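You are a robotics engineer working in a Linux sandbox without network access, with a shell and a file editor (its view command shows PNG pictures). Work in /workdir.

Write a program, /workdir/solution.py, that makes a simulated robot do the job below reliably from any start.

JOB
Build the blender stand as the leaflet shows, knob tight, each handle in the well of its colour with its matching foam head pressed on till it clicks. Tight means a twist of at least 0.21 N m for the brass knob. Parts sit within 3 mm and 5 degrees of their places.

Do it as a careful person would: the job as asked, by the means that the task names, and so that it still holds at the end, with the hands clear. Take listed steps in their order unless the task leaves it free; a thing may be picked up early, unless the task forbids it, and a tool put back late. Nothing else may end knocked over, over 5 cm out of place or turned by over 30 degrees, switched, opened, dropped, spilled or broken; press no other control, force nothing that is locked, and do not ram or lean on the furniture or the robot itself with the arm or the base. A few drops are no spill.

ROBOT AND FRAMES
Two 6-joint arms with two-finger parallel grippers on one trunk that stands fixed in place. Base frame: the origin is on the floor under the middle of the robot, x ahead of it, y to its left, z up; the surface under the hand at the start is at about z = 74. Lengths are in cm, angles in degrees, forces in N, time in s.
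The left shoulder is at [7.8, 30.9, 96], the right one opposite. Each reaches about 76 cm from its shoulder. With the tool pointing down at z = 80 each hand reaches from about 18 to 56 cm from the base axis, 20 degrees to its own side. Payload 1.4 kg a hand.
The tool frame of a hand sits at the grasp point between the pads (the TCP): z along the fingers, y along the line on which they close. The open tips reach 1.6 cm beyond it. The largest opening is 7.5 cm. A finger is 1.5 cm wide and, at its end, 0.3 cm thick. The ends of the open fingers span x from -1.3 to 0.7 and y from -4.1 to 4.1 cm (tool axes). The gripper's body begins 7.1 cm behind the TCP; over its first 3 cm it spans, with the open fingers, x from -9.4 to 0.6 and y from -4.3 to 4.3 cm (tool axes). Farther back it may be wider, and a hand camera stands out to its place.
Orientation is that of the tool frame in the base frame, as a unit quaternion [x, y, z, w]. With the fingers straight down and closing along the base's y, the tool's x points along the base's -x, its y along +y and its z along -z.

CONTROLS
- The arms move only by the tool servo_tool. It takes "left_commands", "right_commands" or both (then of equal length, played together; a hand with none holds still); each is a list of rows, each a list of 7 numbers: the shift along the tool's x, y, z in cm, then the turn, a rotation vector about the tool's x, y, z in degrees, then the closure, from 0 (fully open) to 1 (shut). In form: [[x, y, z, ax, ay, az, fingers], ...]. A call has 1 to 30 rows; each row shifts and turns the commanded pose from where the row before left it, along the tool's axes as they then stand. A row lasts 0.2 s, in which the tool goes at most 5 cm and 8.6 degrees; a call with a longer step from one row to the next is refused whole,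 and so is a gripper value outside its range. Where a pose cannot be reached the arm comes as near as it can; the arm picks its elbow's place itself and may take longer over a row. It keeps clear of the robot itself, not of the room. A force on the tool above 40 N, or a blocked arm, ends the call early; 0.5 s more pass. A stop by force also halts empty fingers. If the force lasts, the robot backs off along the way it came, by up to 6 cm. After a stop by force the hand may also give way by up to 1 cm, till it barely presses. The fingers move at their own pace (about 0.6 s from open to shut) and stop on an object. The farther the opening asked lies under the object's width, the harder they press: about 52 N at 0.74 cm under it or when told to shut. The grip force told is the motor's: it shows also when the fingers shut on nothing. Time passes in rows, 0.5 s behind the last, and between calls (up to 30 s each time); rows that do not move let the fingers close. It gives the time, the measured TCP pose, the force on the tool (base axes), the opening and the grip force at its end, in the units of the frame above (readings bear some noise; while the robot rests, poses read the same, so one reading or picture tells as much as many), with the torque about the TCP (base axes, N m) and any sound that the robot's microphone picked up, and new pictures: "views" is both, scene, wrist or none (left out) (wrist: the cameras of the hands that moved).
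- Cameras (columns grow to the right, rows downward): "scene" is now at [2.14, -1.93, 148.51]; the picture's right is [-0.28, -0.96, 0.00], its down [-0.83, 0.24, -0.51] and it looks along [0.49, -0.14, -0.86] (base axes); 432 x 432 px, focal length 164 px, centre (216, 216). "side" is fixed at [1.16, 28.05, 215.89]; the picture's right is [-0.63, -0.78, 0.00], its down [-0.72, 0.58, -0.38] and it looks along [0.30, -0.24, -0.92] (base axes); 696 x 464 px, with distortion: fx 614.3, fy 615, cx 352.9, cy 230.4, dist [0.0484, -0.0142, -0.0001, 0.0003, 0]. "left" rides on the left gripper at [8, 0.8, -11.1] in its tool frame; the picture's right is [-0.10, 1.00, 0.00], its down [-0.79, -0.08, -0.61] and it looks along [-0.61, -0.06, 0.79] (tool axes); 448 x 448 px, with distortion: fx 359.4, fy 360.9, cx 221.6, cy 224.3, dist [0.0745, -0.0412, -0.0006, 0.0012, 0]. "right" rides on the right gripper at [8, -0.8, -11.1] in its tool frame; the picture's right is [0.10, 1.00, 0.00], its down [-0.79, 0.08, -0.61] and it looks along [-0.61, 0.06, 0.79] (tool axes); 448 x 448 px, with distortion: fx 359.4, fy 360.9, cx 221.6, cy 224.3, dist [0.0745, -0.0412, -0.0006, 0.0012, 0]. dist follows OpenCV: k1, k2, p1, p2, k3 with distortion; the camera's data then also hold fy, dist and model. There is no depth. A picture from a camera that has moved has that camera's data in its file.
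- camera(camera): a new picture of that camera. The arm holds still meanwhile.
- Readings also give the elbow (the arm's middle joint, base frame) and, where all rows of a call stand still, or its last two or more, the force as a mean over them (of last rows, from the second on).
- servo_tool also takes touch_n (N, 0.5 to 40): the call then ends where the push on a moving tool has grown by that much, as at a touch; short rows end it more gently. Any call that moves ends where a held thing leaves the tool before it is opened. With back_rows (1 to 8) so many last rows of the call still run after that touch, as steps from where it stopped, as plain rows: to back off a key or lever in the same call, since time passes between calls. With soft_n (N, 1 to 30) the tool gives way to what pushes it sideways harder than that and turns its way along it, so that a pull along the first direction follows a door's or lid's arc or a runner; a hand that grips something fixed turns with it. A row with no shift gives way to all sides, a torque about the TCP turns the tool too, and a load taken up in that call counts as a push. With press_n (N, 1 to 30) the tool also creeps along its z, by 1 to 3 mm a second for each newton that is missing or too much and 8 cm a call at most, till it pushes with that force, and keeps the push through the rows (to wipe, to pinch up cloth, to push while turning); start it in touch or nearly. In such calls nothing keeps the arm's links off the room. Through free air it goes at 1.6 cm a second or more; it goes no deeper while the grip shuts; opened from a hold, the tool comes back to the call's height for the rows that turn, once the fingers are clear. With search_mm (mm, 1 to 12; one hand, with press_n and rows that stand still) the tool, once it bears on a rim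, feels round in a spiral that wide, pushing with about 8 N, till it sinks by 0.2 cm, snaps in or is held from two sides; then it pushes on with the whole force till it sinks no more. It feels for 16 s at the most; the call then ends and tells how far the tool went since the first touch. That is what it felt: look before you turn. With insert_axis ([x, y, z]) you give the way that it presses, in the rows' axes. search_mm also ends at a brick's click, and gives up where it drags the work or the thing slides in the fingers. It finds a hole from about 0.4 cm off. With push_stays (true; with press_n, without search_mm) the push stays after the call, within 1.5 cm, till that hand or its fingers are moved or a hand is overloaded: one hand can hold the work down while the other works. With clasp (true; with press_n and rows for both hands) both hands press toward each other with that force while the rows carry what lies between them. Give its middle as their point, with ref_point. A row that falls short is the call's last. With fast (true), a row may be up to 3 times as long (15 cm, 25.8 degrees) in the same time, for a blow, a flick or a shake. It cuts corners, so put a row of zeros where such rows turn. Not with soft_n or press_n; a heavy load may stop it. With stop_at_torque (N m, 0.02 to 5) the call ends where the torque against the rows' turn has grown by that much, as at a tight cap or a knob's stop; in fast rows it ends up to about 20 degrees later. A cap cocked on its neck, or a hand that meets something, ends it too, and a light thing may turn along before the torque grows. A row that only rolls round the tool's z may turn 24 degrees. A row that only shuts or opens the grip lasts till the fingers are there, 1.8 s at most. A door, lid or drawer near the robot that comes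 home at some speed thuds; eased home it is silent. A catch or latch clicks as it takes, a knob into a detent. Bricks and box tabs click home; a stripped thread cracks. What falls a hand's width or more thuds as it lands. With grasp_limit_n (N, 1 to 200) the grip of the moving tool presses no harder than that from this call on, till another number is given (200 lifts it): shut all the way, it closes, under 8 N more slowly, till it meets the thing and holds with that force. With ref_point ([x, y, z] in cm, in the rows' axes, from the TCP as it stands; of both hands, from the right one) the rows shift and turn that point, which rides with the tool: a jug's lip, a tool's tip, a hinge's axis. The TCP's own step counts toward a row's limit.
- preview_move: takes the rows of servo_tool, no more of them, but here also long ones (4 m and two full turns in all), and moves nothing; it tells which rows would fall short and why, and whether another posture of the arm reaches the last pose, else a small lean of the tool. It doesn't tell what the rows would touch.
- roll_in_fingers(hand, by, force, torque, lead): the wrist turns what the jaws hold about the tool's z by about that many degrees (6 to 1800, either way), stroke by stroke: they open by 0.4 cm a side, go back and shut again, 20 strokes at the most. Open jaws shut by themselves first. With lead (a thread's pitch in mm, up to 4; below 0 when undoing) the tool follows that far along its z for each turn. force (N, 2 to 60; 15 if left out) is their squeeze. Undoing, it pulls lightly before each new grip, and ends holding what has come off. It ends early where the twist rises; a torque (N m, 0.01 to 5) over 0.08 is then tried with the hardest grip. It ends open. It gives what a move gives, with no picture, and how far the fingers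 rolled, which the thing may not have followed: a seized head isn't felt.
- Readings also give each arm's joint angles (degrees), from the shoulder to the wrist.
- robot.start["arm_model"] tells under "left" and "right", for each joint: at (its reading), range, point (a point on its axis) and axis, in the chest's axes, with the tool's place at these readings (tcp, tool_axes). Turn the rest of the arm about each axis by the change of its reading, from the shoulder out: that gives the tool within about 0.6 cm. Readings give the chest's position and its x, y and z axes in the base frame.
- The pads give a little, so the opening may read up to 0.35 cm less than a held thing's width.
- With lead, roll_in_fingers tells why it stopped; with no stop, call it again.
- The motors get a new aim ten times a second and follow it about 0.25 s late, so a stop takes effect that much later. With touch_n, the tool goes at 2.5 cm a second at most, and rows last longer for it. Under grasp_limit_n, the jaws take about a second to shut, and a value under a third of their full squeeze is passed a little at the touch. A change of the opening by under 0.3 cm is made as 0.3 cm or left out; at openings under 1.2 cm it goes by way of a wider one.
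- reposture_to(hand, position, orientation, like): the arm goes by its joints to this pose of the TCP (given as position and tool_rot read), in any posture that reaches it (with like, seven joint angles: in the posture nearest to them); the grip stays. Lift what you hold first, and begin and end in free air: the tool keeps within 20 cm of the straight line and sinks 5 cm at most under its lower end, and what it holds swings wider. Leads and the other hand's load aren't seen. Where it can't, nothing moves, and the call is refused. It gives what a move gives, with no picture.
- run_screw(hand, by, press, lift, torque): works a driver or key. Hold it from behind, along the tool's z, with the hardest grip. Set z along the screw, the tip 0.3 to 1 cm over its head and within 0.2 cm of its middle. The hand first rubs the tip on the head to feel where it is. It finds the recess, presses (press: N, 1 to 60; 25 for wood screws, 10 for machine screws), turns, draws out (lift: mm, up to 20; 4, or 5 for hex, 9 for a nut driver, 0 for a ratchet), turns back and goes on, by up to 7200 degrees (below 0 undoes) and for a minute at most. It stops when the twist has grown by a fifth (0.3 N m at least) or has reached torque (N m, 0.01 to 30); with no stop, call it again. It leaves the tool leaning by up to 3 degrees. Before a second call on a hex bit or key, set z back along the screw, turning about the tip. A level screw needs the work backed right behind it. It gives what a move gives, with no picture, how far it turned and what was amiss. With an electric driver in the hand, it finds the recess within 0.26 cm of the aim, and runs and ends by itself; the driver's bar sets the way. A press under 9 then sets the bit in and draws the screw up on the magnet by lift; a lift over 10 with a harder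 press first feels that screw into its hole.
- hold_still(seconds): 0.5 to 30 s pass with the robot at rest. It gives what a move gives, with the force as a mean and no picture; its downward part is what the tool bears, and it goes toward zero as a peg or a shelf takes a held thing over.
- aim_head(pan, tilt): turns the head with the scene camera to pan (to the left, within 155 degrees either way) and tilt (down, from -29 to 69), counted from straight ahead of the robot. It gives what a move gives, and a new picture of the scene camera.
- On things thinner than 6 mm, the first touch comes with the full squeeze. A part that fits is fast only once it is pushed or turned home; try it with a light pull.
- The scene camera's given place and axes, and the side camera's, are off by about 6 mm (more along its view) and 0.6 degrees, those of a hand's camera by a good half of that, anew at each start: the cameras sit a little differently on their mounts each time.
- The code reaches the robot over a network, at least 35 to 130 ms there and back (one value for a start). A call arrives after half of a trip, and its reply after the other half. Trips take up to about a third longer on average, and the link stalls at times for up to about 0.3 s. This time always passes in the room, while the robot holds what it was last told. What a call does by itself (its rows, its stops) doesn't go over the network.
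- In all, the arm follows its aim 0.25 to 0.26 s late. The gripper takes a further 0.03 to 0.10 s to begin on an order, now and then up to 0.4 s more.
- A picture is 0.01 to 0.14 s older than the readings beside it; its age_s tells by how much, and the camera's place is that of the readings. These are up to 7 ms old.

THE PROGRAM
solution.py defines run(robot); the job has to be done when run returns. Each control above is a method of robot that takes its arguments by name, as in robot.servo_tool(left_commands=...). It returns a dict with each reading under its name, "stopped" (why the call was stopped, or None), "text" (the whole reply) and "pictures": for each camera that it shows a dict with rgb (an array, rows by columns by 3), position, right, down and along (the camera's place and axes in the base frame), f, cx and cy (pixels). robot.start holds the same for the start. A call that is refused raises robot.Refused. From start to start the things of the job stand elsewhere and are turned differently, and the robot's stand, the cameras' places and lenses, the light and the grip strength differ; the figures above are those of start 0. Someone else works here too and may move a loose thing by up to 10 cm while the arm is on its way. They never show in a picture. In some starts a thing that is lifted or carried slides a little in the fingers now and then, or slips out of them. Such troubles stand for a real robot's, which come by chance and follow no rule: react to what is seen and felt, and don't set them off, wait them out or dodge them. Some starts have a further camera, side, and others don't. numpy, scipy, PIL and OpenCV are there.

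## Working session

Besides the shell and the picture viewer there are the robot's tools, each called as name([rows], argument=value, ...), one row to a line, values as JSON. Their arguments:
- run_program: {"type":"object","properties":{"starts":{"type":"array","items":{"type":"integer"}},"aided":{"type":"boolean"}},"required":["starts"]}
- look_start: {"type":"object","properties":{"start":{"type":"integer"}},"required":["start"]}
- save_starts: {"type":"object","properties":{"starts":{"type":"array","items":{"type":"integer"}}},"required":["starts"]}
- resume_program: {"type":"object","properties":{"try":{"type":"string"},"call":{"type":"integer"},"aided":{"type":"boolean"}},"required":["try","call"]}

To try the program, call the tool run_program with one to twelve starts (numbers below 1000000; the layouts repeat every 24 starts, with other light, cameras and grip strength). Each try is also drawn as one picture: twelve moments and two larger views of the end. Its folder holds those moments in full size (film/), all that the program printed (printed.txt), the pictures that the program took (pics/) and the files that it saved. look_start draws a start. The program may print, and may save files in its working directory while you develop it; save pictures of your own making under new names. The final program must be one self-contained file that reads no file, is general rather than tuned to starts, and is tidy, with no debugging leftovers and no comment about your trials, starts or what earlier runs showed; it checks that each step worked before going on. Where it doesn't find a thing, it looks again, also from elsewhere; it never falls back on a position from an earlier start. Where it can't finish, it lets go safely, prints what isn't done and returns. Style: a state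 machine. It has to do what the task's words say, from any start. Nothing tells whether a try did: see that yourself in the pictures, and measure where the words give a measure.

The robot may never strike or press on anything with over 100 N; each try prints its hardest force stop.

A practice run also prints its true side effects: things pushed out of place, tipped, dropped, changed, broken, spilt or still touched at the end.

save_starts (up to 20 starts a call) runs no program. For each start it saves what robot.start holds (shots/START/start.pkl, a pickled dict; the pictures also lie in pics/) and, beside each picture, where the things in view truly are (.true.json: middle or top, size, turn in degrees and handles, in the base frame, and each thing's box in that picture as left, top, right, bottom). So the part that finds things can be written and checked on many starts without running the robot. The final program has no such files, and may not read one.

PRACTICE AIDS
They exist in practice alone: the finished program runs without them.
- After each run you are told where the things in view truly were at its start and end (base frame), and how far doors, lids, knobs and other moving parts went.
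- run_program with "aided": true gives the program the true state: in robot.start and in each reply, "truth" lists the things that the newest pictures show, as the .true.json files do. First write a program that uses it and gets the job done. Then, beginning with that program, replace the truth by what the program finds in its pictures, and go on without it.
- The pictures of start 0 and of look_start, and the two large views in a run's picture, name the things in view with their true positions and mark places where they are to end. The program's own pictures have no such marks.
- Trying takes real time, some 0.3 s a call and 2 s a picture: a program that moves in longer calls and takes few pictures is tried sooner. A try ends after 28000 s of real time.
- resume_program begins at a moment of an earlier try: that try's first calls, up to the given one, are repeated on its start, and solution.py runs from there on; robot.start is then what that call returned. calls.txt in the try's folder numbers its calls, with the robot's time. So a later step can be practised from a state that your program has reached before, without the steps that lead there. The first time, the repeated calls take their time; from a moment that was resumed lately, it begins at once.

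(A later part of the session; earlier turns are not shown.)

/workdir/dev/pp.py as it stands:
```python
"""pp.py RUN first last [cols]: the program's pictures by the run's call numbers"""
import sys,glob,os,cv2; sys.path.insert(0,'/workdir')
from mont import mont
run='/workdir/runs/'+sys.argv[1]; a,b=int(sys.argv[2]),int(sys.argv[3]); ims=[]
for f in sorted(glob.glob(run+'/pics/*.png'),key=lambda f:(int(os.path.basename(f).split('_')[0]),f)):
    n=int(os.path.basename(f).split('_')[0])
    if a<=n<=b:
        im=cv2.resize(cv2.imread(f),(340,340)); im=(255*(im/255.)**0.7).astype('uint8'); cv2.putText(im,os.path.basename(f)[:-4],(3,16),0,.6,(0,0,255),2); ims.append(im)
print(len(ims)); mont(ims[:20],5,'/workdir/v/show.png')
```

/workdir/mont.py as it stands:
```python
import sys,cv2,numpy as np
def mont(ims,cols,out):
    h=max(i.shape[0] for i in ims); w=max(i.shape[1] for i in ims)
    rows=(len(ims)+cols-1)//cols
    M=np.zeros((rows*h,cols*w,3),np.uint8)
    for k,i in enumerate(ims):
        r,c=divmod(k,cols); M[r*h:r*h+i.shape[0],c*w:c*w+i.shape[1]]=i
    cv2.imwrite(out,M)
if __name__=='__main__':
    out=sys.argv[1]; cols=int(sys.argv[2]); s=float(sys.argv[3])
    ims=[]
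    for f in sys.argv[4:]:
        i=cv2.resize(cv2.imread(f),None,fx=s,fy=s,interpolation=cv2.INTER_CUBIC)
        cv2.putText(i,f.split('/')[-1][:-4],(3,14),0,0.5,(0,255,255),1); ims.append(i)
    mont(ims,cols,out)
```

run_program(starts=[312,313,314,315,316,317,318,319,320,321,322,323])

```text
start 312: the program ran to its end; ended at 2482 s after 1259 calls; force stops 0; side effects: none; picture: runs/032_start312/film.png
truly, at the start (base frame, cm): thick spacer middle [58.0, 12.4, 76.5], turned -167.0 degrees; holed disc middle [53.6, -33.3, 76.0], turned -173.0 degrees; slim sleeve middle [62.0, 22.0, 75.1], turned 93.0 degrees; red blender handle middle [44.9, 9.5, 79.0], turned -31.0 degrees; orange blender handle middle [46.1, 16.8, 79.0], turned 43.0 degrees; yellow blender handle middle [33.4, 6.9, 79.0], turned -60.0 degrees; green blender handle middle [47.5, -20.9, 79.0], turned -90.0 degrees; teal blender handle middle [37.1, 24.4, 79.0], turned -38.0 degrees; blue blender handle middle [46.3, 5.0, 79.0], turned 1.0 degrees; purple blender handle middle [27.2, 16.8, 79.0], turned 7.0 degrees; pink blender handle middle [54.8, 21.2, 79.0], turned 71.0 degrees; brass knob middle [53.0, 8.0, 75.8], turned -90.0 degrees; red foam head middle [33.3, -14.9, 75.9], turned 134.0 degrees; orange foam head middle [25.4, -32.4, 75.9], turned 82.0 degrees; yellow foam head middle [24.1, 11.0, 75.6], turned 77.0 degrees; green foam head middle [52.0, -20.6, 75.9], turned -126.0 degrees
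truly, at the end (base frame, cm): thick spacer middle [45.9, -6.9, 78.3], turned 178.0 degrees; holed disc middle [45.9, -6.8, 81.2], turned 178.0 degrees; slim sleeve middle [45.9, -6.9, 84.4], turned 88.0 degrees; red blender handle middle [39.7, -6.6, 80.2], turned -53.0 degrees; orange blender handle middle [41.4, -11.1, 80.2], turned 22.0 degrees; yellow blender handle middle [45.7, -13.0, 80.2], turned -96.0 degrees; green blender handle middle [50.2, -11.4, 80.2], turned -106.0 degrees; teal blender handle middle [52.0, -7.0, 80.2], turned -15.0 degrees; blue blender handle middle [50.4, -2.5, 80.2], turned -36.0 degrees; purple blender handle middle [46.1, -0.6, 80.2], turned -14.0 degrees; pink blender handle middle [41.6, -2.3, 80.2], turned 36.0 degrees; brass knob middle [45.9, -6.8, 87.4], turned -68.0 degrees; red foam head middle [39.7, -6.6, 85.0], turned 127.0 degrees; orange foam head middle [41.5, -11.1, 85.1], turned 172.0 degrees; yellow foam head middle [45.8, -13.0, 85.1], turned -37.0 degrees; green foam head middle [50.2, -11.4, 85.0], turned -95.0 degrees
Trouble: the left arm was stopped (stopped in row 5 (left hand): the held thing left the tool; the commanded pose is now the measured one).
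Trouble: the green head isn't where it was.
The stand is built.

start 313: the program ran to its end; ended at 2731 s after 1380 calls; force stops 0; side effects: none; picture: runs/032_start313/film.png
truly, at the start (base frame, cm): thick spacer middle [59.5, 19.1, 76.5], turned -87.0 degrees; holed disc middle [59.5, -30.5, 76.0], turned -90.0 degrees; slim sleeve middle [65.7, 16.1, 76.8], turned 81.0 degrees; red blender handle middle [70.0, 17.7, 78.2], turned 7.0 degrees; orange blender handle middle [36.8, 23.7, 79.0], turned 54.0 degrees; yellow blender handle middle [58.3, 5.6, 79.0], turned -91.0 degrees; green blender handle middle [36.9, 2.5, 79.0], turned -41.0 degrees; teal blender handle middle [45.7, 18.8, 79.0], turned -41.0 degrees; blue blender handle middle [38.9, -4.6, 79.0], turned 153.0 degrees; purple blender handle middle [47.1, 10.1, 79.0], turned 36.0 degrees; pink blender handle middle [64.2, 21.6, 79.0], turned 135.0 degrees; brass knob middle [63.0, 8.0, 75.8], turned -90.0 degrees; red foam head middle [39.1, -12.7, 75.9], turned 176.0 degrees; orange foam head middle [58.2, -47.0, 75.4], turned 177.0 degrees; yellow foam head middle [37.9, -30.9, 75.9], turned -137.0 degrees; green foam head middle [35.1, -24.9, 75.9], turned -53.0 degrees
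truly, at the end (base frame, cm): thick spacer middle [56.2, -6.9, 78.3], turned -90.0 degrees; holed disc middle [56.2, -6.9, 81.2], turned -90.0 degrees; slim sleeve middle [56.2, -6.9, 84.4], turned -1.0 degrees; red blender handle middle [49.9, -6.9, 80.2], turned -9.0 degrees; orange blender handle middle [51.8, -11.3, 80.2], turned 19.0 degrees; yellow blender handle middle [56.1, -13.1, 80.2], turned -105.0 degrees; green blender handle middle [60.5, -11.3, 80.2], turned -34.0 degrees; teal blender handle middle [62.3, -6.8, 80.2], turned -11.0 degrees; blue blender handle middle [60.5, -2.4, 80.3], turned 153.0 degrees; purple blender handle middle [56.1, -0.7, 80.3], turned 41.0 degrees; pink blender handle middle [51.7, -2.5, 80.3], turned 107.0 degrees; brass knob middle [56.1, -6.9, 87.4], turned -53.0 degrees; red foam head middle [50.0, -6.9, 85.1], turned 175.0 degrees; orange foam head middle [43.7, -0.7, 76.2], turned -28.0 degrees; yellow foam head middle [56.2, -13.1, 85.1], turned -118.0 degrees; green foam head middle [60.5, -11.2, 85.0], turned -37.0 degrees
Trouble: the yellow head isn't where it was.
Trouble: the orange head isn't in the hand as it should be.
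Trouble: the orange head isn't in the hand as it should be.
Trouble: no way to take the orange head.
Trouble: the orange head isn't where it was.
Trouble: no way to take the orange head.
Trouble: the orange head isn't where it was.
Trouble: no way to take the orange head.
Trouble: no way to take the orange head.
Trouble: the fingers missed the orange head.
Trouble: the orange head isn't where it was.
Not done: orange head.

start 314: the program ran to its end; ended at 2341 s after 1264 calls; force stops 0; side effects: none; picture: runs/032_start314/film.png
truly, at the start (base frame, cm): thick spacer middle [49.0, 29.8, 76.5], turned -143.0 degrees; holed disc middle [54.5, -25.5, 76.0], turned -90.0 degrees; slim sleeve middle [34.6, 34.5, 75.1], turned -7.0 degrees; red blender handle middle [30.6, 12.6, 79.0], turned 78.0 degrees; orange blender handle middle [32.8, 25.2, 79.0], turned 47.0 degrees; yellow blender handle middle [34.8, 9.4, 79.0], turned -171.0 degrees; green blender handle middle [61.7, 15.2, 79.0], turned 175.0 degrees; teal blender handle middle [40.7, 25.0, 79.0], turned 3.0 degrees; blue blender handle middle [42.2, 12.1, 79.0], turned 82.0 degrees; purple blender handle middle [42.9, 18.6, 79.0], turned -39.0 degrees; pink blender handle middle [51.4, 22.3, 79.0], turned 42.0 degrees; brass knob middle [51.8, 13.2, 75.8], turned -107.0 degrees; red foam head middle [54.3, -14.7, 75.9], turned -22.0 degrees; orange foam head middle [52.5, -37.2, 75.6], turned 114.0 degrees; yellow foam head middle [30.1, -18.9, 75.9], turned -166.0 degrees; green foam head middle [44.6, -36.8, 75.7], turned 99.0 degrees
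truly, at the end (base frame, cm): thick spacer middle [51.1, -1.9, 78.3], turned 180.0 degrees; holed disc middle [51.1, -1.9, 81.2], turned -90.0 degrees; slim sleeve middle [51.1, -1.9, 84.4], turned 179.0 degrees; red blender handle middle [44.8, -2.0, 80.2], turned 45.0 degrees; orange blender handle middle [46.7, -6.3, 80.2], turned 25.0 degrees; yellow blender handle middle [51.1, -8.1, 80.2], turned 148.0 degrees; green blender handle middle [55.4, -6.3, 80.2], turned 146.0 degrees; teal blender handle middle [57.2, -1.9, 80.2], turned -78.0 degrees; blue blender handle middle [55.4, 2.5, 80.2], turned 56.0 degrees; purple blender handle middle [51.1, 4.3, 80.2], turned -60.0 degrees; pink blender handle middle [46.6, 2.5, 80.2], turned 17.0 degrees; brass knob middle [51.0, -1.9, 87.4], turned -133.0 degrees; red foam head middle [44.9, -2.0, 85.0], turned -22.0 degrees; orange foam head middle [46.7, -6.4, 85.0], turned -172.0 degrees; yellow foam head middle [51.1, -8.1, 85.0], turned -180.0 degrees; green foam head middle [55.4, -6.3, 85.0], turned 167.0 degrees
Trouble: the holes of the disc aren't right over the wells.
The stand is built.

start 315: the program ran to its end; ended at 2269 s after 1189 calls; force stops 0; side effects: none; picture: runs/032_start315/film.png
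truly, at the start (base frame, cm): thick spacer middle [53.4, 20.2, 76.5], turned 153.0 degrees; holed disc middle [54.8, -41.1, 76.0], turned -176.0 degrees; slim sleeve middle [31.8, 0.0, 76.8], turned -103.0 degrees; red blender handle middle [36.3, 26.7, 79.0], turned 131.0 degrees; orange blender handle middle [31.4, -5.7, 79.0], turned 161.0 degrees; yellow blender handle middle [40.8, 8.7, 79.0], turned 110.0 degrees; green blender handle middle [63.3, 10.3, 79.0], turned -4.0 degrees; teal blender handle middle [31.9, 8.7, 79.0], turned -177.0 degrees; blue blender handle middle [49.3, 8.9, 79.0], turned 39.0 degrees; purple blender handle middle [42.8, 18.9, 79.0], turned 87.0 degrees; pink blender handle middle [48.1, 13.8, 79.0], turned 16.0 degrees; brass knob middle [36.6, 2.1, 75.8], turned 75.0 degrees; red foam head middle [57.7, -22.6, 75.9], turned 8.0 degrees; orange foam head middle [40.5, -37.5, 75.9], turned -90.0 degrees; yellow foam head middle [38.5, -26.4, 75.9], turned 173.0 degrees; green foam head middle [42.0, -22.2, 75.9], turned 1.0 degrees
truly, at the end (base frame, cm): thick spacer middle [51.1, -7.0, 78.3], turned -179.0 degrees; holed disc middle [51.1, -7.0, 81.2], turned -91.0 degrees; slim sleeve middle [51.0, -7.0, 84.4], turned -91.0 degrees; red blender handle middle [44.9, -6.9, 80.2], turned 105.0 degrees; orange blender handle middle [46.6, -11.3, 80.2], turned 140.0 degrees; yellow blender handle middle [51.0, -13.2, 80.2], turned 101.0 degrees; green blender handle middle [55.3, -11.4, 80.2], turned 9.0 degrees; teal blender handle middle [57.2, -7.0, 80.2], turned 146.0 degrees; blue blender handle middle [55.4, -2.7, 80.2], turned 42.0 degrees; purple blender handle middle [51.1, -0.7, 80.2], turned 61.0 degrees; pink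 blender handle middle [46.7, -2.5, 80.2], turned -10.0 degrees; brass knob middle [51.0, -7.0, 87.4], turned 21.0 degrees; red foam head middle [44.9, -7.0, 85.0], turned 22.0 degrees; orange foam head middle [46.6, -11.4, 85.0], turned -55.0 degrees; yellow foam head middle [51.0, -13.2, 85.0], turned -173.0 degrees; green foam head middle [55.4, -11.4, 85.0], turned -30.0 degrees
Trouble: the spacer isn't where it was.
The stand is built.

start 316: the program ran to its end; ended at 2367 s after 1218 calls; force stops 0; side effects: none; picture: runs/032_start316/film.png
truly, at the start (base frame, cm): thick spacer middle [58.5, 18.7, 76.5], turned -147.0 degrees; holed disc middle [49.5, -30.5, 76.0], turned -90.0 degrees; slim sleeve middle [52.0, 23.5, 76.8], turned -166.0 degrees; red blender handle middle [24.0, 16.2, 78.2], turned 155.0 degrees; orange blender handle middle [42.2, 12.9, 79.0], turned 18.0 degrees; yellow blender handle middle [30.5, 7.3, 79.0], turned -90.0 degrees; green blender handle middle [35.3, 12.6, 79.0], turned 99.0 degrees; teal blender handle middle [27.1, 31.3, 75.1], turned -13.0 degrees; blue blender handle middle [37.8, 8.3, 79.0], turned 96.0 degrees; purple blender handle middle [25.3, 10.4, 79.0], turned -48.0 degrees; pink blender handle middle [40.0, 23.8, 79.0], turned -90.0 degrees; brass knob middle [49.9, 5.7, 75.8], turned -74.0 degrees; red foam head middle [38.7, -40.0, 75.9], turned 60.0 degrees; orange foam head middle [26.5, -23.9, 75.9], turned -85.0 degrees; yellow foam head middle [38.5, -32.2, 75.9], turned 63.0 degrees; green foam head middle [42.6, -19.7, 75.9], turned 29.0 degrees
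truly, at the end (base frame, cm): thick spacer middle [45.6, -6.5, 78.3], turned 176.0 degrees; holed disc middle [45.6, -6.5, 81.2], turned -93.0 degrees; slim sleeve middle [45.6, -6.5, 84.4], turned 176.0 degrees; red blender handle middle [39.4, -6.2, 80.2], turned 99.0 degrees; orange blender handle middle [40.9, -10.6, 80.2], turned -7.0 degrees; yellow blender handle middle [45.2, -12.7, 80.2], turned -112.0 degrees; green blender handle middle [49.7, -11.1, 80.2], turned 89.0 degrees; teal blender handle middle [51.7, -6.8, 80.2], turned 121.0 degrees; blue blender handle middle [50.1, -2.3, 80.2], turned 52.0 degrees; purple blender handle middle [45.9, -0.3, 80.2], turned -68.0 degrees; pink blender handle middle [41.4, -1.9, 80.2], turned -115.0 degrees; brass knob middle [45.6, -6.5, 87.4], turned -72.0 degrees; red foam head middle [39.5, -6.2, 85.0], turned 140.0 degrees; orange foam head middle [40.9, -10.6, 85.0], turned -56.0 degrees; yellow foam head middle [45.2, -12.7, 85.1], turned 93.0 degrees; green foam head middle [49.7, -11.1, 85.0], turned 58.0 degrees
Trouble: the knob isn't where it was.
Trouble: the purple head or the stand has shifted.
The stand is built.

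start 317: the program ran to its end; ended at 2601 s after 1361 calls; force stops 0; side effects: none; picture: runs/032_start317/film.png
truly, at the start (base frame, cm): thick spacer middle [45.7, 10.9, 76.5], turned -2.0 degrees; holed disc middle [47.4, -39.8, 76.0], turned 176.0 degrees; slim sleeve middle [52.0, 17.5, 76.8], turned 11.0 degrees; red blender handle middle [44.3, 17.4, 79.0], turned -1.0 degrees; orange blender handle middle [26.7, 18.5, 79.0], turned 92.0 degrees; yellow blender handle middle [30.3, 1.1, 79.0], turned -174.0 degrees; green blender handle middle [59.8, 3.4, 78.2], turned -122.0 degrees; teal blender handle middle [25.6, 23.6, 79.0], turned 1.0 degrees; blue blender handle middle [31.1, -4.4, 79.0], turned 143.0 degrees; purple blender handle middle [54.5, 24.1, 79.0], turned 118.0 degrees; pink blender handle middle [35.4, 21.7, 79.0], turned -41.0 degrees; brass knob middle [53.0, 8.0, 75.8], turned -90.0 degrees; red foam head middle [24.1, -11.8, 75.6], turned 112.0 degrees; orange foam head middle [29.0, -21.7, 75.9], turned -85.0 degrees; yellow foam head middle [29.3, -31.2, 75.9], turned 77.0 degrees; green foam head middle [24.2, 2.1, 75.7], turned 54.0 degrees
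truly, at the end (base frame, cm): thick spacer middle [45.2, -6.5, 78.3], turned -3.0 degrees; holed disc middle [45.2, -6.6, 81.2], turned 176.0 degrees; slim sleeve middle [45.2, -6.5, 84.4], turned -5.0 degrees; red blender handle middle [39.0, -6.2, 80.2], turned -22.0 degrees; orange blender handle middle [40.5, -10.7, 80.2], turned 55.0 degrees; yellow blender handle middle [44.7, -12.8, 80.2], turned 180.0 degrees; green blender handle middle [49.2, -11.2, 80.2], turned -98.0 degrees; teal blender handle middle [51.3, -6.9, 80.2], turned -53.0 degrees; blue blender handle middle [49.7, -2.4, 80.2], turned 121.0 degrees; purple blender handle middle [45.5, -0.4, 80.2], turned 76.0 degrees; pink blender handle middle [41.0, -1.9, 80.2], turned -68.0 degrees; brass knob middle [45.1, -6.5, 87.4], turned -136.0 degrees; red foam head middle [39.0, -6.2, 85.0], turned 83.0 degrees; orange foam head middle [40.5, -10.7, 85.0], turned -69.0 degrees; yellow foam head middle [44.8, -12.8, 85.0], turned 147.0 degrees; green foam head middle [49.3, -11.2, 85.0], turned 32.0 degrees
Trouble: the right arm was stopped (stopped in row 6 (right hand): the held thing left the tool; the commanded pose is now the measured one).
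Trouble: the purple head isn't where it was.
The stand is built.

start 318: the program ran to its end; ended at 2405 s after 1234 calls; force stops 0; side effects: none; picture: runs/032_start318/film.png
truly, at the start (base frame, cm): thick spacer middle [57.9, 17.4, 76.5], turned -143.0 degrees; holed disc middle [61.9, -35.2, 76.0], turned -116.0 degrees; slim sleeve middle [36.3, 31.0, 76.8], turned -29.0 degrees; red blender handle middle [56.2, 26.3, 79.0], turned -156.0 degrees; orange blender handle middle [66.8, 26.9, 79.0], turned 89.0 degrees; yellow blender handle middle [56.0, 11.1, 79.0], turned 24.0 degrees; green blender handle middle [34.0, 5.3, 78.2], turned 151.0 degrees; teal blender handle middle [42.6, 25.4, 79.0], turned -170.0 degrees; blue blender handle middle [40.4, 8.5, 79.0], turned 35.0 degrees; purple blender handle middle [34.1, -5.0, 78.2], turned -101.0 degrees; pink blender handle middle [35.5, 24.0, 79.0], turned -153.0 degrees; brass knob middle [39.7, 3.1, 75.8], turned -172.0 degrees; red foam head middle [34.0, -29.0, 75.6], turned 156.0 degrees; orange foam head middle [48.5, -37.3, 75.5], turned 69.0 degrees; yellow foam head middle [40.1, -24.4, 75.9], turned -16.0 degrees; green foam head middle [34.1, -9.5, 75.6], turned -22.0 degrees
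truly, at the end (base frame, cm): thick spacer middle [56.1, -1.9, 78.3], turned -91.0 degrees; holed disc middle [56.1, -2.0, 81.2], turned -91.0 degrees; slim sleeve middle [56.1, -1.9, 84.4], turned -90.0 degrees; red blender handle middle [49.9, -1.9, 80.2], turned -175.0 degrees; orange blender handle middle [51.6, -6.4, 80.2], turned 50.0 degrees; yellow blender handle middle [56.0, -8.2, 80.2], turned 9.0 degrees; green blender handle middle [60.4, -6.4, 80.2], turned 146.0 degrees; teal blender handle middle [62.2, -2.0, 80.2], turned -158.0 degrees; blue blender handle middle [60.4, 2.4, 80.2], turned 22.0 degrees; purple blender handle middle [56.1, 4.3, 80.2], turned -77.0 degrees; pink blender handle middle [51.7, 2.4, 80.3], turned -169.0 degrees; brass knob middle [56.1, -1.9, 87.4], turned 103.0 degrees; red foam head middle [49.9, -1.9, 85.0], turned -106.0 degrees; orange foam head middle [51.6, -6.4, 85.0], turned 148.0 degrees; yellow foam head middle [56.0, -8.2, 85.0], turned -45.0 degrees; green foam head middle [60.4, -6.4, 85.0], turned -119.0 degrees
The stand is built.

start 319: the program ran to its end; ended at 2400 s after 1214 calls; force stops 0; side effects: none; picture: runs/032_start319/film.png
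truly, at the start (base frame, cm): thick spacer middle [56.0, 28.7, 76.5], turned -53.0 degrees; holed disc middle [49.5, -20.5, 76.0], turned -90.0 degrees; slim sleeve middle [50.3, 27.9, 76.8], turned -104.0 degrees; red blender handle middle [34.1, 28.8, 79.0], turned 67.0 degrees; orange blender handle middle [36.9, 24.3, 79.0], turned -90.0 degrees; yellow blender handle middle [34.1, 16.8, 79.0], turned 36.0 degrees; green blender handle middle [43.2, 23.1, 79.0], turned 124.0 degrees; teal blender handle middle [45.1, 31.3, 79.0], turned -41.0 degrees; blue blender handle middle [46.1, 17.8, 79.0], turned 155.0 degrees; purple blender handle middle [29.0, 37.8, 78.2], turned 26.0 degrees; pink blender handle middle [27.5, 18.4, 79.0], turned 52.0 degrees; brass knob middle [53.0, 18.0, 75.8], turned -90.0 degrees; red foam head middle [23.8, 4.2, 75.6], turned 153.0 degrees; orange foam head middle [34.9, -31.9, 75.7], turned -176.0 degrees; yellow foam head middle [30.0, -5.3, 75.9], turned -141.0 degrees; green foam head middle [29.5, -20.7, 75.9], turned -1.0 degrees
truly, at the end (base frame, cm): thick spacer middle [46.1, 3.2, 78.3], turned -92.0 degrees; holed disc middle [46.1, 3.1, 81.2], turned -92.0 degrees; slim sleeve middle [46.1, 3.1, 84.4], turned -93.0 degrees; red blender handle middle [39.9, 3.4, 80.2], turned 36.0 degrees; orange blender handle middle [41.5, -1.1, 80.2], turned -117.0 degrees; yellow blender handle middle [45.8, -3.1, 80.2], turned 19.0 degrees; green blender handle middle [50.3, -1.4, 80.2], turned 112.0 degrees; blue blender handle middle [50.6, 7.4, 80.2], turned -175.0 degrees; purple blender handle middle [46.2, 9.4, 80.2], turned -39.0 degrees; pink blender handle middle [41.8, 7.7, 80.2], turned 50.0 degrees; brass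 knob middle [46.1, 3.2, 87.4], turned -124.0 degrees; red foam head middle [40.0, 3.4, 85.1], turned 118.0 degrees; orange foam head middle [41.6, -1.1, 85.1], turned -112.0 degrees; yellow foam head middle [45.9, -3.1, 85.1], turned -162.0 degrees; green foam head middle [50.3, -1.4, 85.0], turned -22.0 degrees; teal foam head middle [52.2, 2.9, 85.0], turned -130.0 degrees
The stand is built.

start 320: the program ran to its end; ended at 2342 s after 1277 calls; force stops 0; side effects: none; picture: runs/032_start320/film.png
truly, at the start (base frame, cm): thick spacer middle [73.4, 17.0, 76.5], turned -78.0 degrees; holed disc middle [69.3, -28.3, 76.0], turned 0.0 degrees; slim sleeve middle [62.9, 15.7, 76.8], turned -177.0 degrees; red blender handle middle [42.0, 25.6, 79.0], turned 67.0 degrees; orange blender handle middle [41.7, 17.2, 79.0], turned 92.0 degrees; yellow blender handle middle [52.3, 13.6, 79.0], turned -6.0 degrees; green blender handle middle [48.8, 19.9, 79.0], turned 150.0 degrees; teal blender handle middle [50.3, 29.1, 79.0], turned 64.0 degrees; blue blender handle middle [43.7, 7.3, 79.0], turned 132.0 degrees; purple blender handle middle [43.0, -8.2, 79.0], turned -121.0 degrees; pink blender handle middle [72.5, 25.4, 79.0], turned -87.0 degrees; brass knob middle [68.0, 10.9, 75.8], turned 73.0 degrees; red foam head middle [43.3, 1.3, 75.9], turned -3.0 degrees; orange foam head middle [46.1, -26.5, 75.9], turned 18.0 degrees; yellow foam head middle [57.4, -17.2, 75.9], turned 99.0 degrees; green foam head middle [55.8, -27.0, 75.9], turned -99.0 degrees
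truly, at the end (base frame, cm): thick spacer middle [61.1, -1.9, 78.3], turned -90.0 degrees; holed disc middle [61.1, -1.9, 81.2], turned -1.0 degrees; slim sleeve middle [61.1, -1.9, 84.4], turned 89.0 degrees; red blender handle middle [54.8, -1.9, 80.2], turned 43.0 degrees; orange blender handle middle [56.6, -6.3, 80.2], turned 61.0 degrees; yellow blender handle middle [60.9, -8.1, 80.2], turned -27.0 degrees; green blender handle middle [65.3, -6.3, 80.2], turned 141.0 degrees; teal blender handle middle [67.2, -2.0, 80.2], turned 32.0 degrees; blue blender handle middle [65.4, 2.5, 80.2], turned 101.0 degrees; purple blender handle middle [61.0, 4.2, 80.2], turned -102.0 degrees; pink blender handle middle [56.6, 2.5, 80.3], turned -111.0 degrees; brass knob middle [61.0, -1.9, 87.4], turned 96.0 degrees; red foam head middle [54.8, -1.9, 85.0], turned 1.0 degrees; orange foam head middle [56.6, -6.3, 85.1], turned 34.0 degrees; yellow foam head middle [60.9, -8.1, 85.0], turned 103.0 degrees; green foam head middle [65.3, -6.3, 85.0], turned -75.0 degrees
The stand is built.

start 321: the program ran to its end; ended at 2226 s after 1172 calls; force stops 0; side effects: none; picture: runs/032_start321/film.png
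truly, at the start (base frame, cm): thick spacer middle [61.9, 27.7, 76.5], turned -92.0 degrees; holed disc middle [54.1, -22.0, 76.0], turned -38.0 degrees; slim sleeve middle [47.7, 29.2, 76.8], turned 32.0 degrees; red blender handle middle [53.0, 31.0, 79.0], turned -138.0 degrees; orange blender handle middle [31.4, 33.2, 79.0], turned -66.0 degrees; yellow blender handle middle [40.9, 17.3, 79.0], turned -14.0 degrees; green blender handle middle [38.6, 34.6, 79.0], turned 127.0 degrees; teal blender handle middle [63.2, 15.6, 79.0], turned -42.0 degrees; blue blender handle middle [50.3, 17.4, 79.0], turned 11.0 degrees; purple blender handle middle [30.2, 12.9, 79.0], turned -158.0 degrees; pink blender handle middle [52.2, 22.8, 79.0], turned 70.0 degrees; brass knob middle [55.2, 17.2, 75.8], turned 152.0 degrees; red foam head middle [29.3, -27.1, 75.7], turned -92.0 degrees; orange foam head middle [30.4, -4.6, 75.9], turned -160.0 degrees; yellow foam head middle [40.5, -9.5, 75.9], turned -90.0 degrees; green foam head middle [30.8, -14.0, 75.9], turned 170.0 degrees
truly, at the end (base frame, cm): thick spacer middle [51.1, 3.1, 78.3], turned -90.0 degrees; holed disc middle [51.1, 3.0, 81.2], turned -1.0 degrees; slim sleeve middle [51.1, 3.0, 84.4], turned -1.0 degrees; red blender handle middle [44.8, 3.1, 80.3], turned -173.0 degrees; orange blender handle middle [46.6, -1.3, 80.2], turned -105.0 degrees; yellow blender handle middle [50.9, -3.2, 80.2], turned -42.0 degrees; green blender handle middle [55.4, -1.4, 80.2], turned 71.0 degrees; teal blender handle middle [57.2, 2.9, 80.2], turned -28.0 degrees; blue blender handle middle [55.5, 7.3, 80.2], turned -25.0 degrees; purple blender handle middle [51.1, 9.2, 80.3], turned -141.0 degrees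; pink blender handle middle [46.7, 7.5, 80.2], turned 49.0 degrees; brass knob middle [51.0, 3.0, 87.4], turned 125.0 degrees; red foam head middle [44.8, 3.1, 85.0], turned 8.0 degrees; orange foam head middle [46.6, -1.2, 85.0], turned -141.0 degrees; yellow foam head middle [51.0, -3.2, 85.1], turned -90.0 degrees; green foam head middle [55.4, -1.4, 85.1], turned 161.0 degrees
The stand is built.

start 322: the program ran to its end; ended at 2277 s after 1204 calls; force stops 0; side effects: none; picture: runs/032_start322/film.png
truly, at the start (base frame, cm): thick spacer middle [53.2, 26.4, 76.5], turned -90.0 degrees; holed disc middle [51.8, -11.7, 76.0], turned 89.0 degrees; slim sleeve middle [30.8, 32.2, 76.8], turned 44.0 degrees; red blender handle middle [38.5, 47.5, 75.1], turned 60.0 degrees; orange blender handle middle [63.6, 33.5, 79.0], turned -116.0 degrees; yellow blender handle middle [35.5, 22.3, 79.0], turned -90.0 degrees; green blender handle middle [61.2, 22.0, 79.0], turned 102.0 degrees; teal blender handle middle [53.2, 37.9, 79.0], turned 34.0 degrees; blue blender handle middle [45.0, 22.3, 79.0], turned -90.0 degrees; purple blender handle middle [33.4, 9.3, 79.0], turned 109.0 degrees; pink blender handle middle [47.5, 39.7, 79.0], turned -56.0 degrees; brass knob middle [53.4, 21.7, 75.8], turned -1.0 degrees; red foam head middle [31.2, 17.5, 75.9], turned 164.0 degrees; orange foam head middle [36.1, 2.2, 75.9], turned -12.0 degrees; yellow foam head middle [38.7, -16.1, 75.9], turned 143.0 degrees; green foam head middle [49.8, -22.8, 75.9], turned -136.0 degrees
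truly, at the end (base frame, cm): thick spacer middle [50.8, 8.3, 78.3], turned -92.0 degrees; holed disc middle [50.9, 8.3, 81.2], turned 88.0 degrees; slim sleeve middle [50.9, 8.3, 84.4], turned -2.0 degrees; red blender handle middle [44.7, 8.5, 80.2], turned -39.0 degrees; orange blender handle middle [46.3, 4.0, 80.2], turned -154.0 degrees; yellow blender handle middle [50.7, 2.1, 80.2], turned -113.0 degrees; green blender handle middle [55.1, 3.7, 80.2], turned 80.0 degrees; teal blender handle middle [57.0, 8.1, 80.2], turned 2.0 degrees; blue blender handle middle [55.4, 12.5, 80.2], turned -131.0 degrees; purple blender handle middle [51.1, 14.5, 80.2], turned 127.0 degrees; pink blender handle middle [46.6, 12.8, 80.2], turned -99.0 degrees; brass knob middle [50.9, 8.3, 87.4], turned -27.0 degrees; red foam head middle [44.8, 8.5, 85.0], turned -173.0 degrees; orange foam head middle [46.3, 4.0, 85.0], turned 1.0 degrees; yellow foam head middle [50.7, 2.0, 85.0], turned 150.0 degrees; green foam head middle [55.1, 3.7, 85.0], turned -112.0 degrees
The stand is built.

start 323: the program ran to its end; ended at 2418 s after 1258 calls; force stops 0; side effects: none; picture: runs/032_start323/film.png
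truly, at the start (base frame, cm): thick spacer middle [57.3, 29.8, 76.5], turned -84.0 degrees; holed disc middle [54.5, -25.5, 76.0], turned -90.0 degrees; slim sleeve middle [63.7, 9.7, 76.8], turned 17.0 degrees; red blender handle middle [32.0, 22.5, 79.0], turned 110.0 degrees; orange blender handle middle [49.4, 24.6, 79.0], turned 28.0 degrees; yellow blender handle middle [41.9, 13.1, 79.0], turned -100.0 degrees; green blender handle middle [29.0, 28.7, 78.2], turned -61.0 degrees; teal blender handle middle [59.4, 19.9, 79.0], turned -99.0 degrees; blue blender handle middle [34.0, 7.3, 79.0], turned -90.0 degrees; purple blender handle middle [52.8, 19.4, 79.0], turned -45.0 degrees; pink blender handle middle [30.3, 2.9, 79.0], turned -124.0 degrees; brass knob middle [53.1, 13.0, 75.8], turned 38.0 degrees; red foam head middle [39.7, -15.6, 75.9], turned -114.0 degrees; orange foam head middle [48.7, -37.2, 75.6], turned -78.0 degrees; yellow foam head middle [68.0, -6.8, 75.2], turned -74.0 degrees; green foam head middle [38.1, -20.8, 75.9], turned -109.0 degrees
truly, at the end (base frame, cm): thick spacer middle [51.1, -1.9, 78.3], turned -93.0 degrees; holed disc middle [51.1, -2.0, 81.2], turned -91.0 degrees; slim sleeve middle [51.1, -2.0, 84.4], turned -1.0 degrees; red blender handle middle [44.8, -1.9, 80.3], turned 100.0 degrees; orange blender handle middle [46.6, -6.3, 80.2], turned -9.0 degrees; yellow blender handle middle [51.0, -8.1, 80.2], turned -105.0 degrees; green blender handle middle [55.5, -6.4, 80.2], turned -83.0 degrees; teal blender handle middle [57.3, -2.0, 80.2], turned -170.0 degrees; blue blender handle middle [55.5, 2.4, 80.2], turned -106.0 degrees; purple blender handle middle [51.2, 4.3, 80.2], turned -76.0 degrees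; pink blender handle middle [46.7, 2.5, 80.2], turned -111.0 degrees; brass knob middle [51.1, -1.9, 87.4], turned 24.0 degrees; red foam head middle [44.9, -1.9, 85.0], turned -73.0 degrees; orange foam head middle [46.7, -6.3, 85.1], turned -9.0 degrees; yellow foam head middle [51.0, -8.1, 85.0], turned 126.0 degrees; green foam head middle [55.5, -6.4, 85.0], turned -90.0 degrees
The stand is built.
```

```bash
cd /workdir; ls runs/032_start314/film; python3 - <<'E'
import glob,os,cv2,json,numpy as np
from mont import mont
for name,starts in (('endA',range(312,318)),('endB',range(318,324))):
    ims=[]
    for s in starts:
        fs=sorted(glob.glob(f'runs/032_start{s}/pics/*.png'),key=lambda f:int(os.path.basename(f).split('_')[0]))
        L=[f for f in fs if 'left' in f][-1]; R=[f for f in fs if 'right' in f][-1]
        for f in (L,R):
            im=cv2.imread(f)[:300,40:408][::-1,::-1].copy(); im=cv2.resize(im,(478,390)); im=(255*(im/255.)**0.75).astype('uint8'); cv2.putText(im,f'{s} '+os.path.basename(f)[:-4],(3,18),0,.7,(0,0,255),2); ims.append(im)
    mont(ims,4,f'v/{name}.png')
E
```

```text
00_0s.png
01_45s.png
02_106s.png
03_222s.png
04_352s.png
05_547s.png
06_750s.png
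07_928s.png
08_1151s.png
09_1576s.png
10_1938s.png
11_2341s.png
```

View /workdir/v/endA.png

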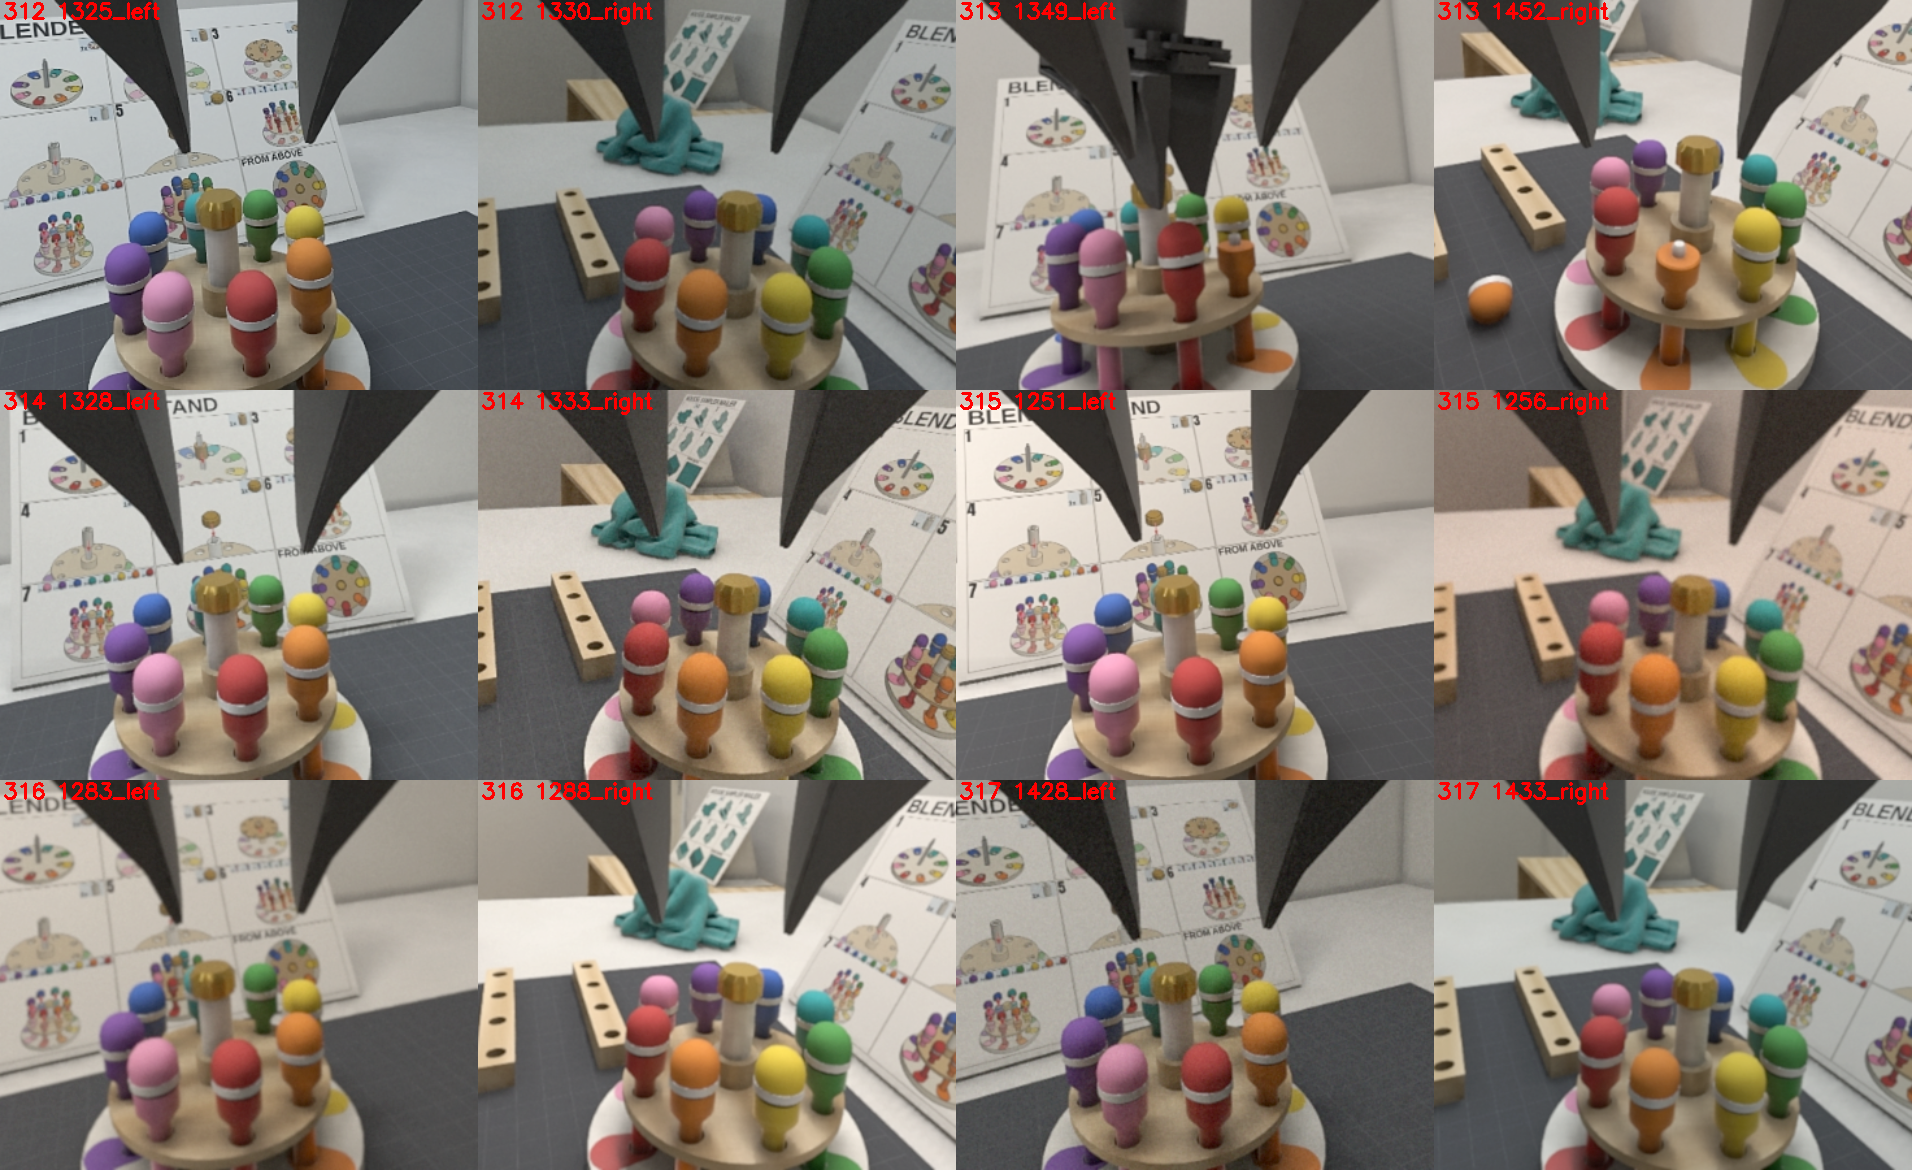

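View /workdir/v/endB.png

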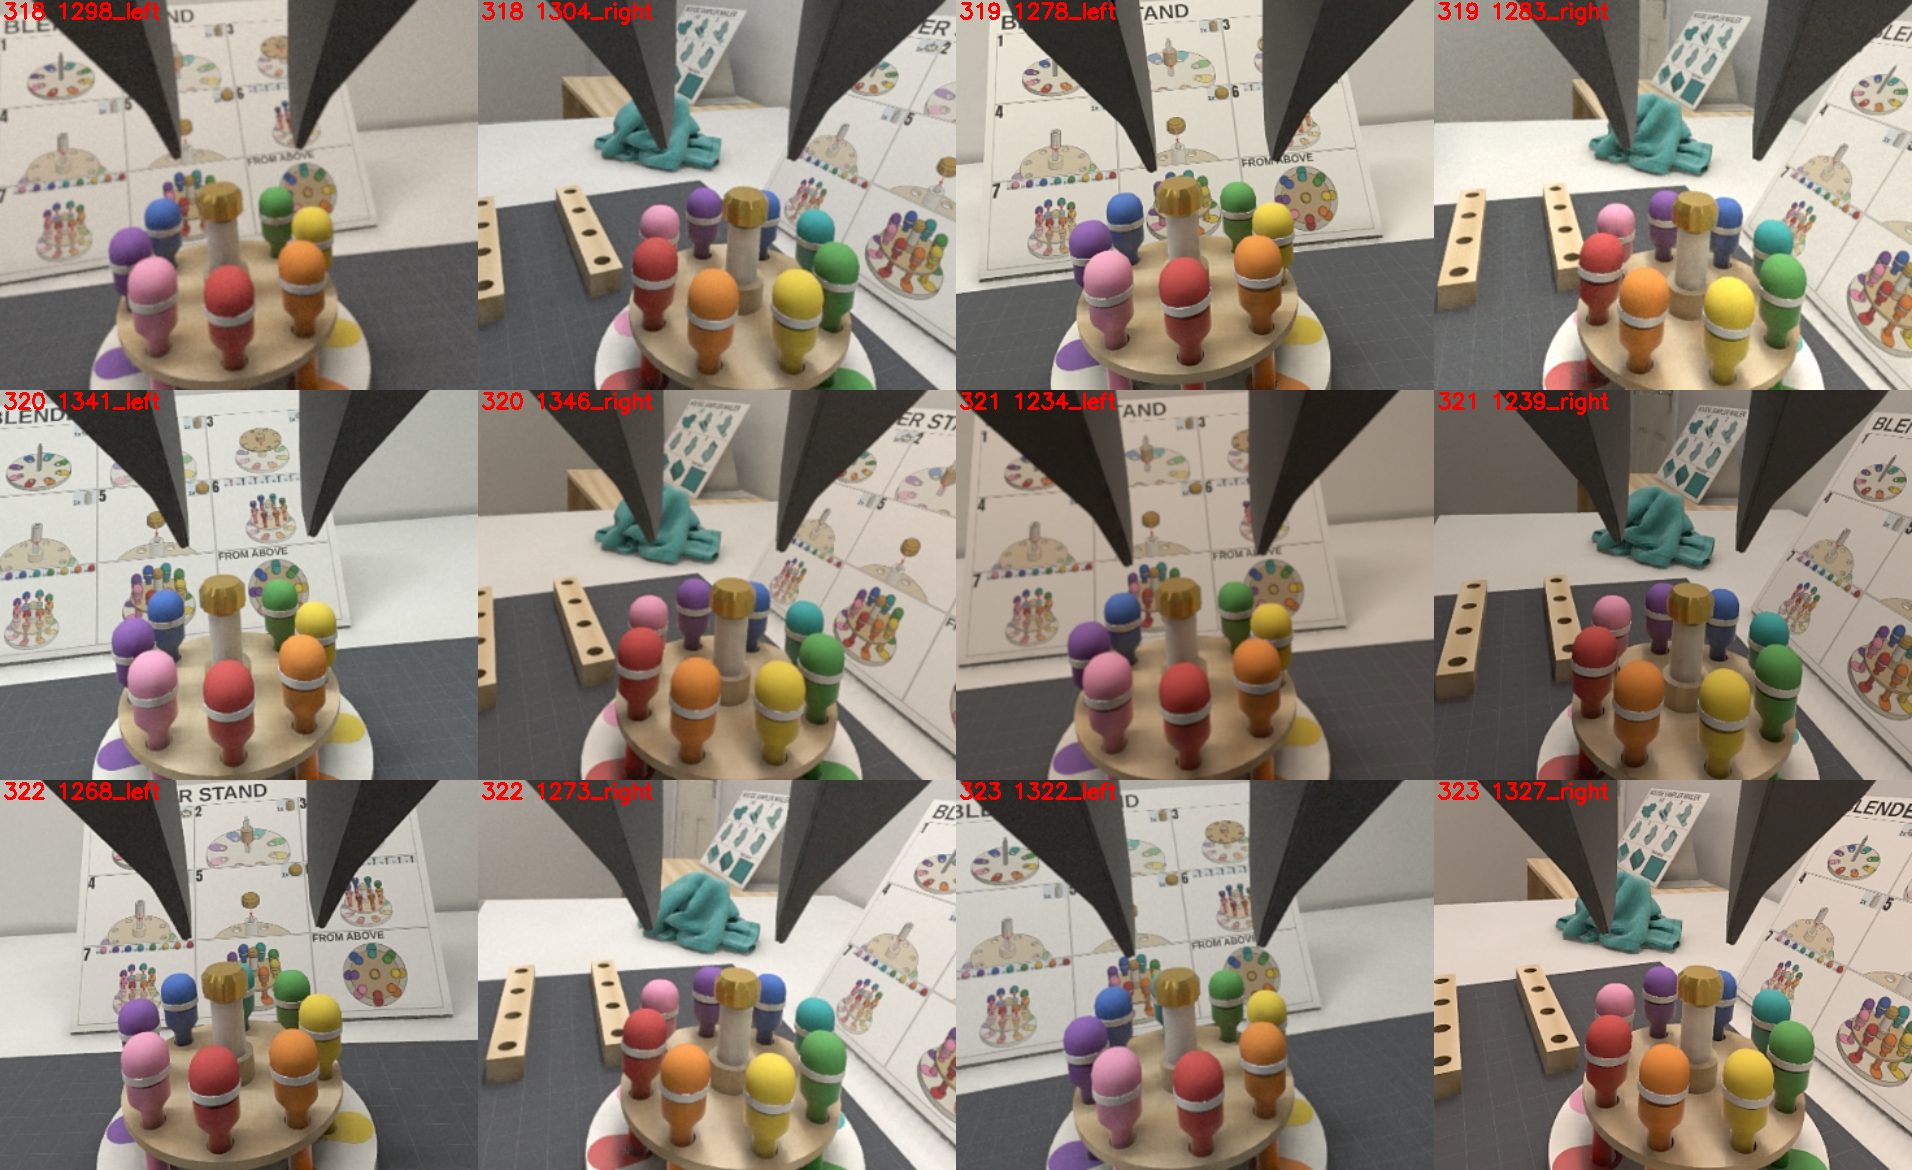

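```bash
cd /workdir; ls runs/032_start313/pics | grep png | sort -n | tr '\n' ' ' | sed 's/.png//g' | awk '{for(i=NF-125;i<=NF;i++) printf "%s ",$i}'; echo; grep reposture runs/032_start313/calls.txt; python3 dev/pp.py 032_start313 1175 1300
```

```text
1089_right 1091_right 1093_right 1095_right 1097_right 1099_right 1101_right 1103_right 1105_right 1109_right 1117_right 1123_left 1123_right 1128_left 1128_right 1138_left 1138_right 1145_left 1145_right 1148_right 1150_right 1155_left 1164_left 1169_left 1169_right 1174_left 1174_right 1188_left 1188_right 1191_right 1193_right 1196_right 1205_right 1206_right 1222_right 1224_right 1226_right 1228_right 1230_right 1232_right 1234_right 1236_right 1238_right 1240_right 1242_right 1244_right 1246_right 1248_right 1250_right 1252_right 1254_right 1256_right 1258_right 1261_right 1263_right 1266_right 1268_right 1270_right 1272_right 1274_right 1276_right 1278_right 1280_right 1283_right 1291_right 1297_left 1297_right 1300_left 1300_right 1313_left 1313_right 1316_right 1318_right 1321_right 1330_right 1335_left 1335_right 1338_left 1338_right 1349_left 1349_right 1352_right 1354_right 1356_right 1358_right 1360_right 1363_right 1365_right 1367_right 1369_right 1371_right 1373_right 1375_right 1377_right 1379_right 1382_right 1384_right 1386_right 1388_right 1390_right 1392_right 1394_right 1396_right 1398_right 1400_right 1402_right 1404_right 1406_right 1408_right 1410_right 1412_right 1414_right 1416_right 1418_right 1420_right 1423_right 1432_right 1434_right 1436_right 1439_right 1441_right 1443_right 1445_right 1448_right 1450_right 1452_right 
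1 0.8 s reposture_to
3 4.5 s reposture_to
460 882.1 s reposture_to
42
```

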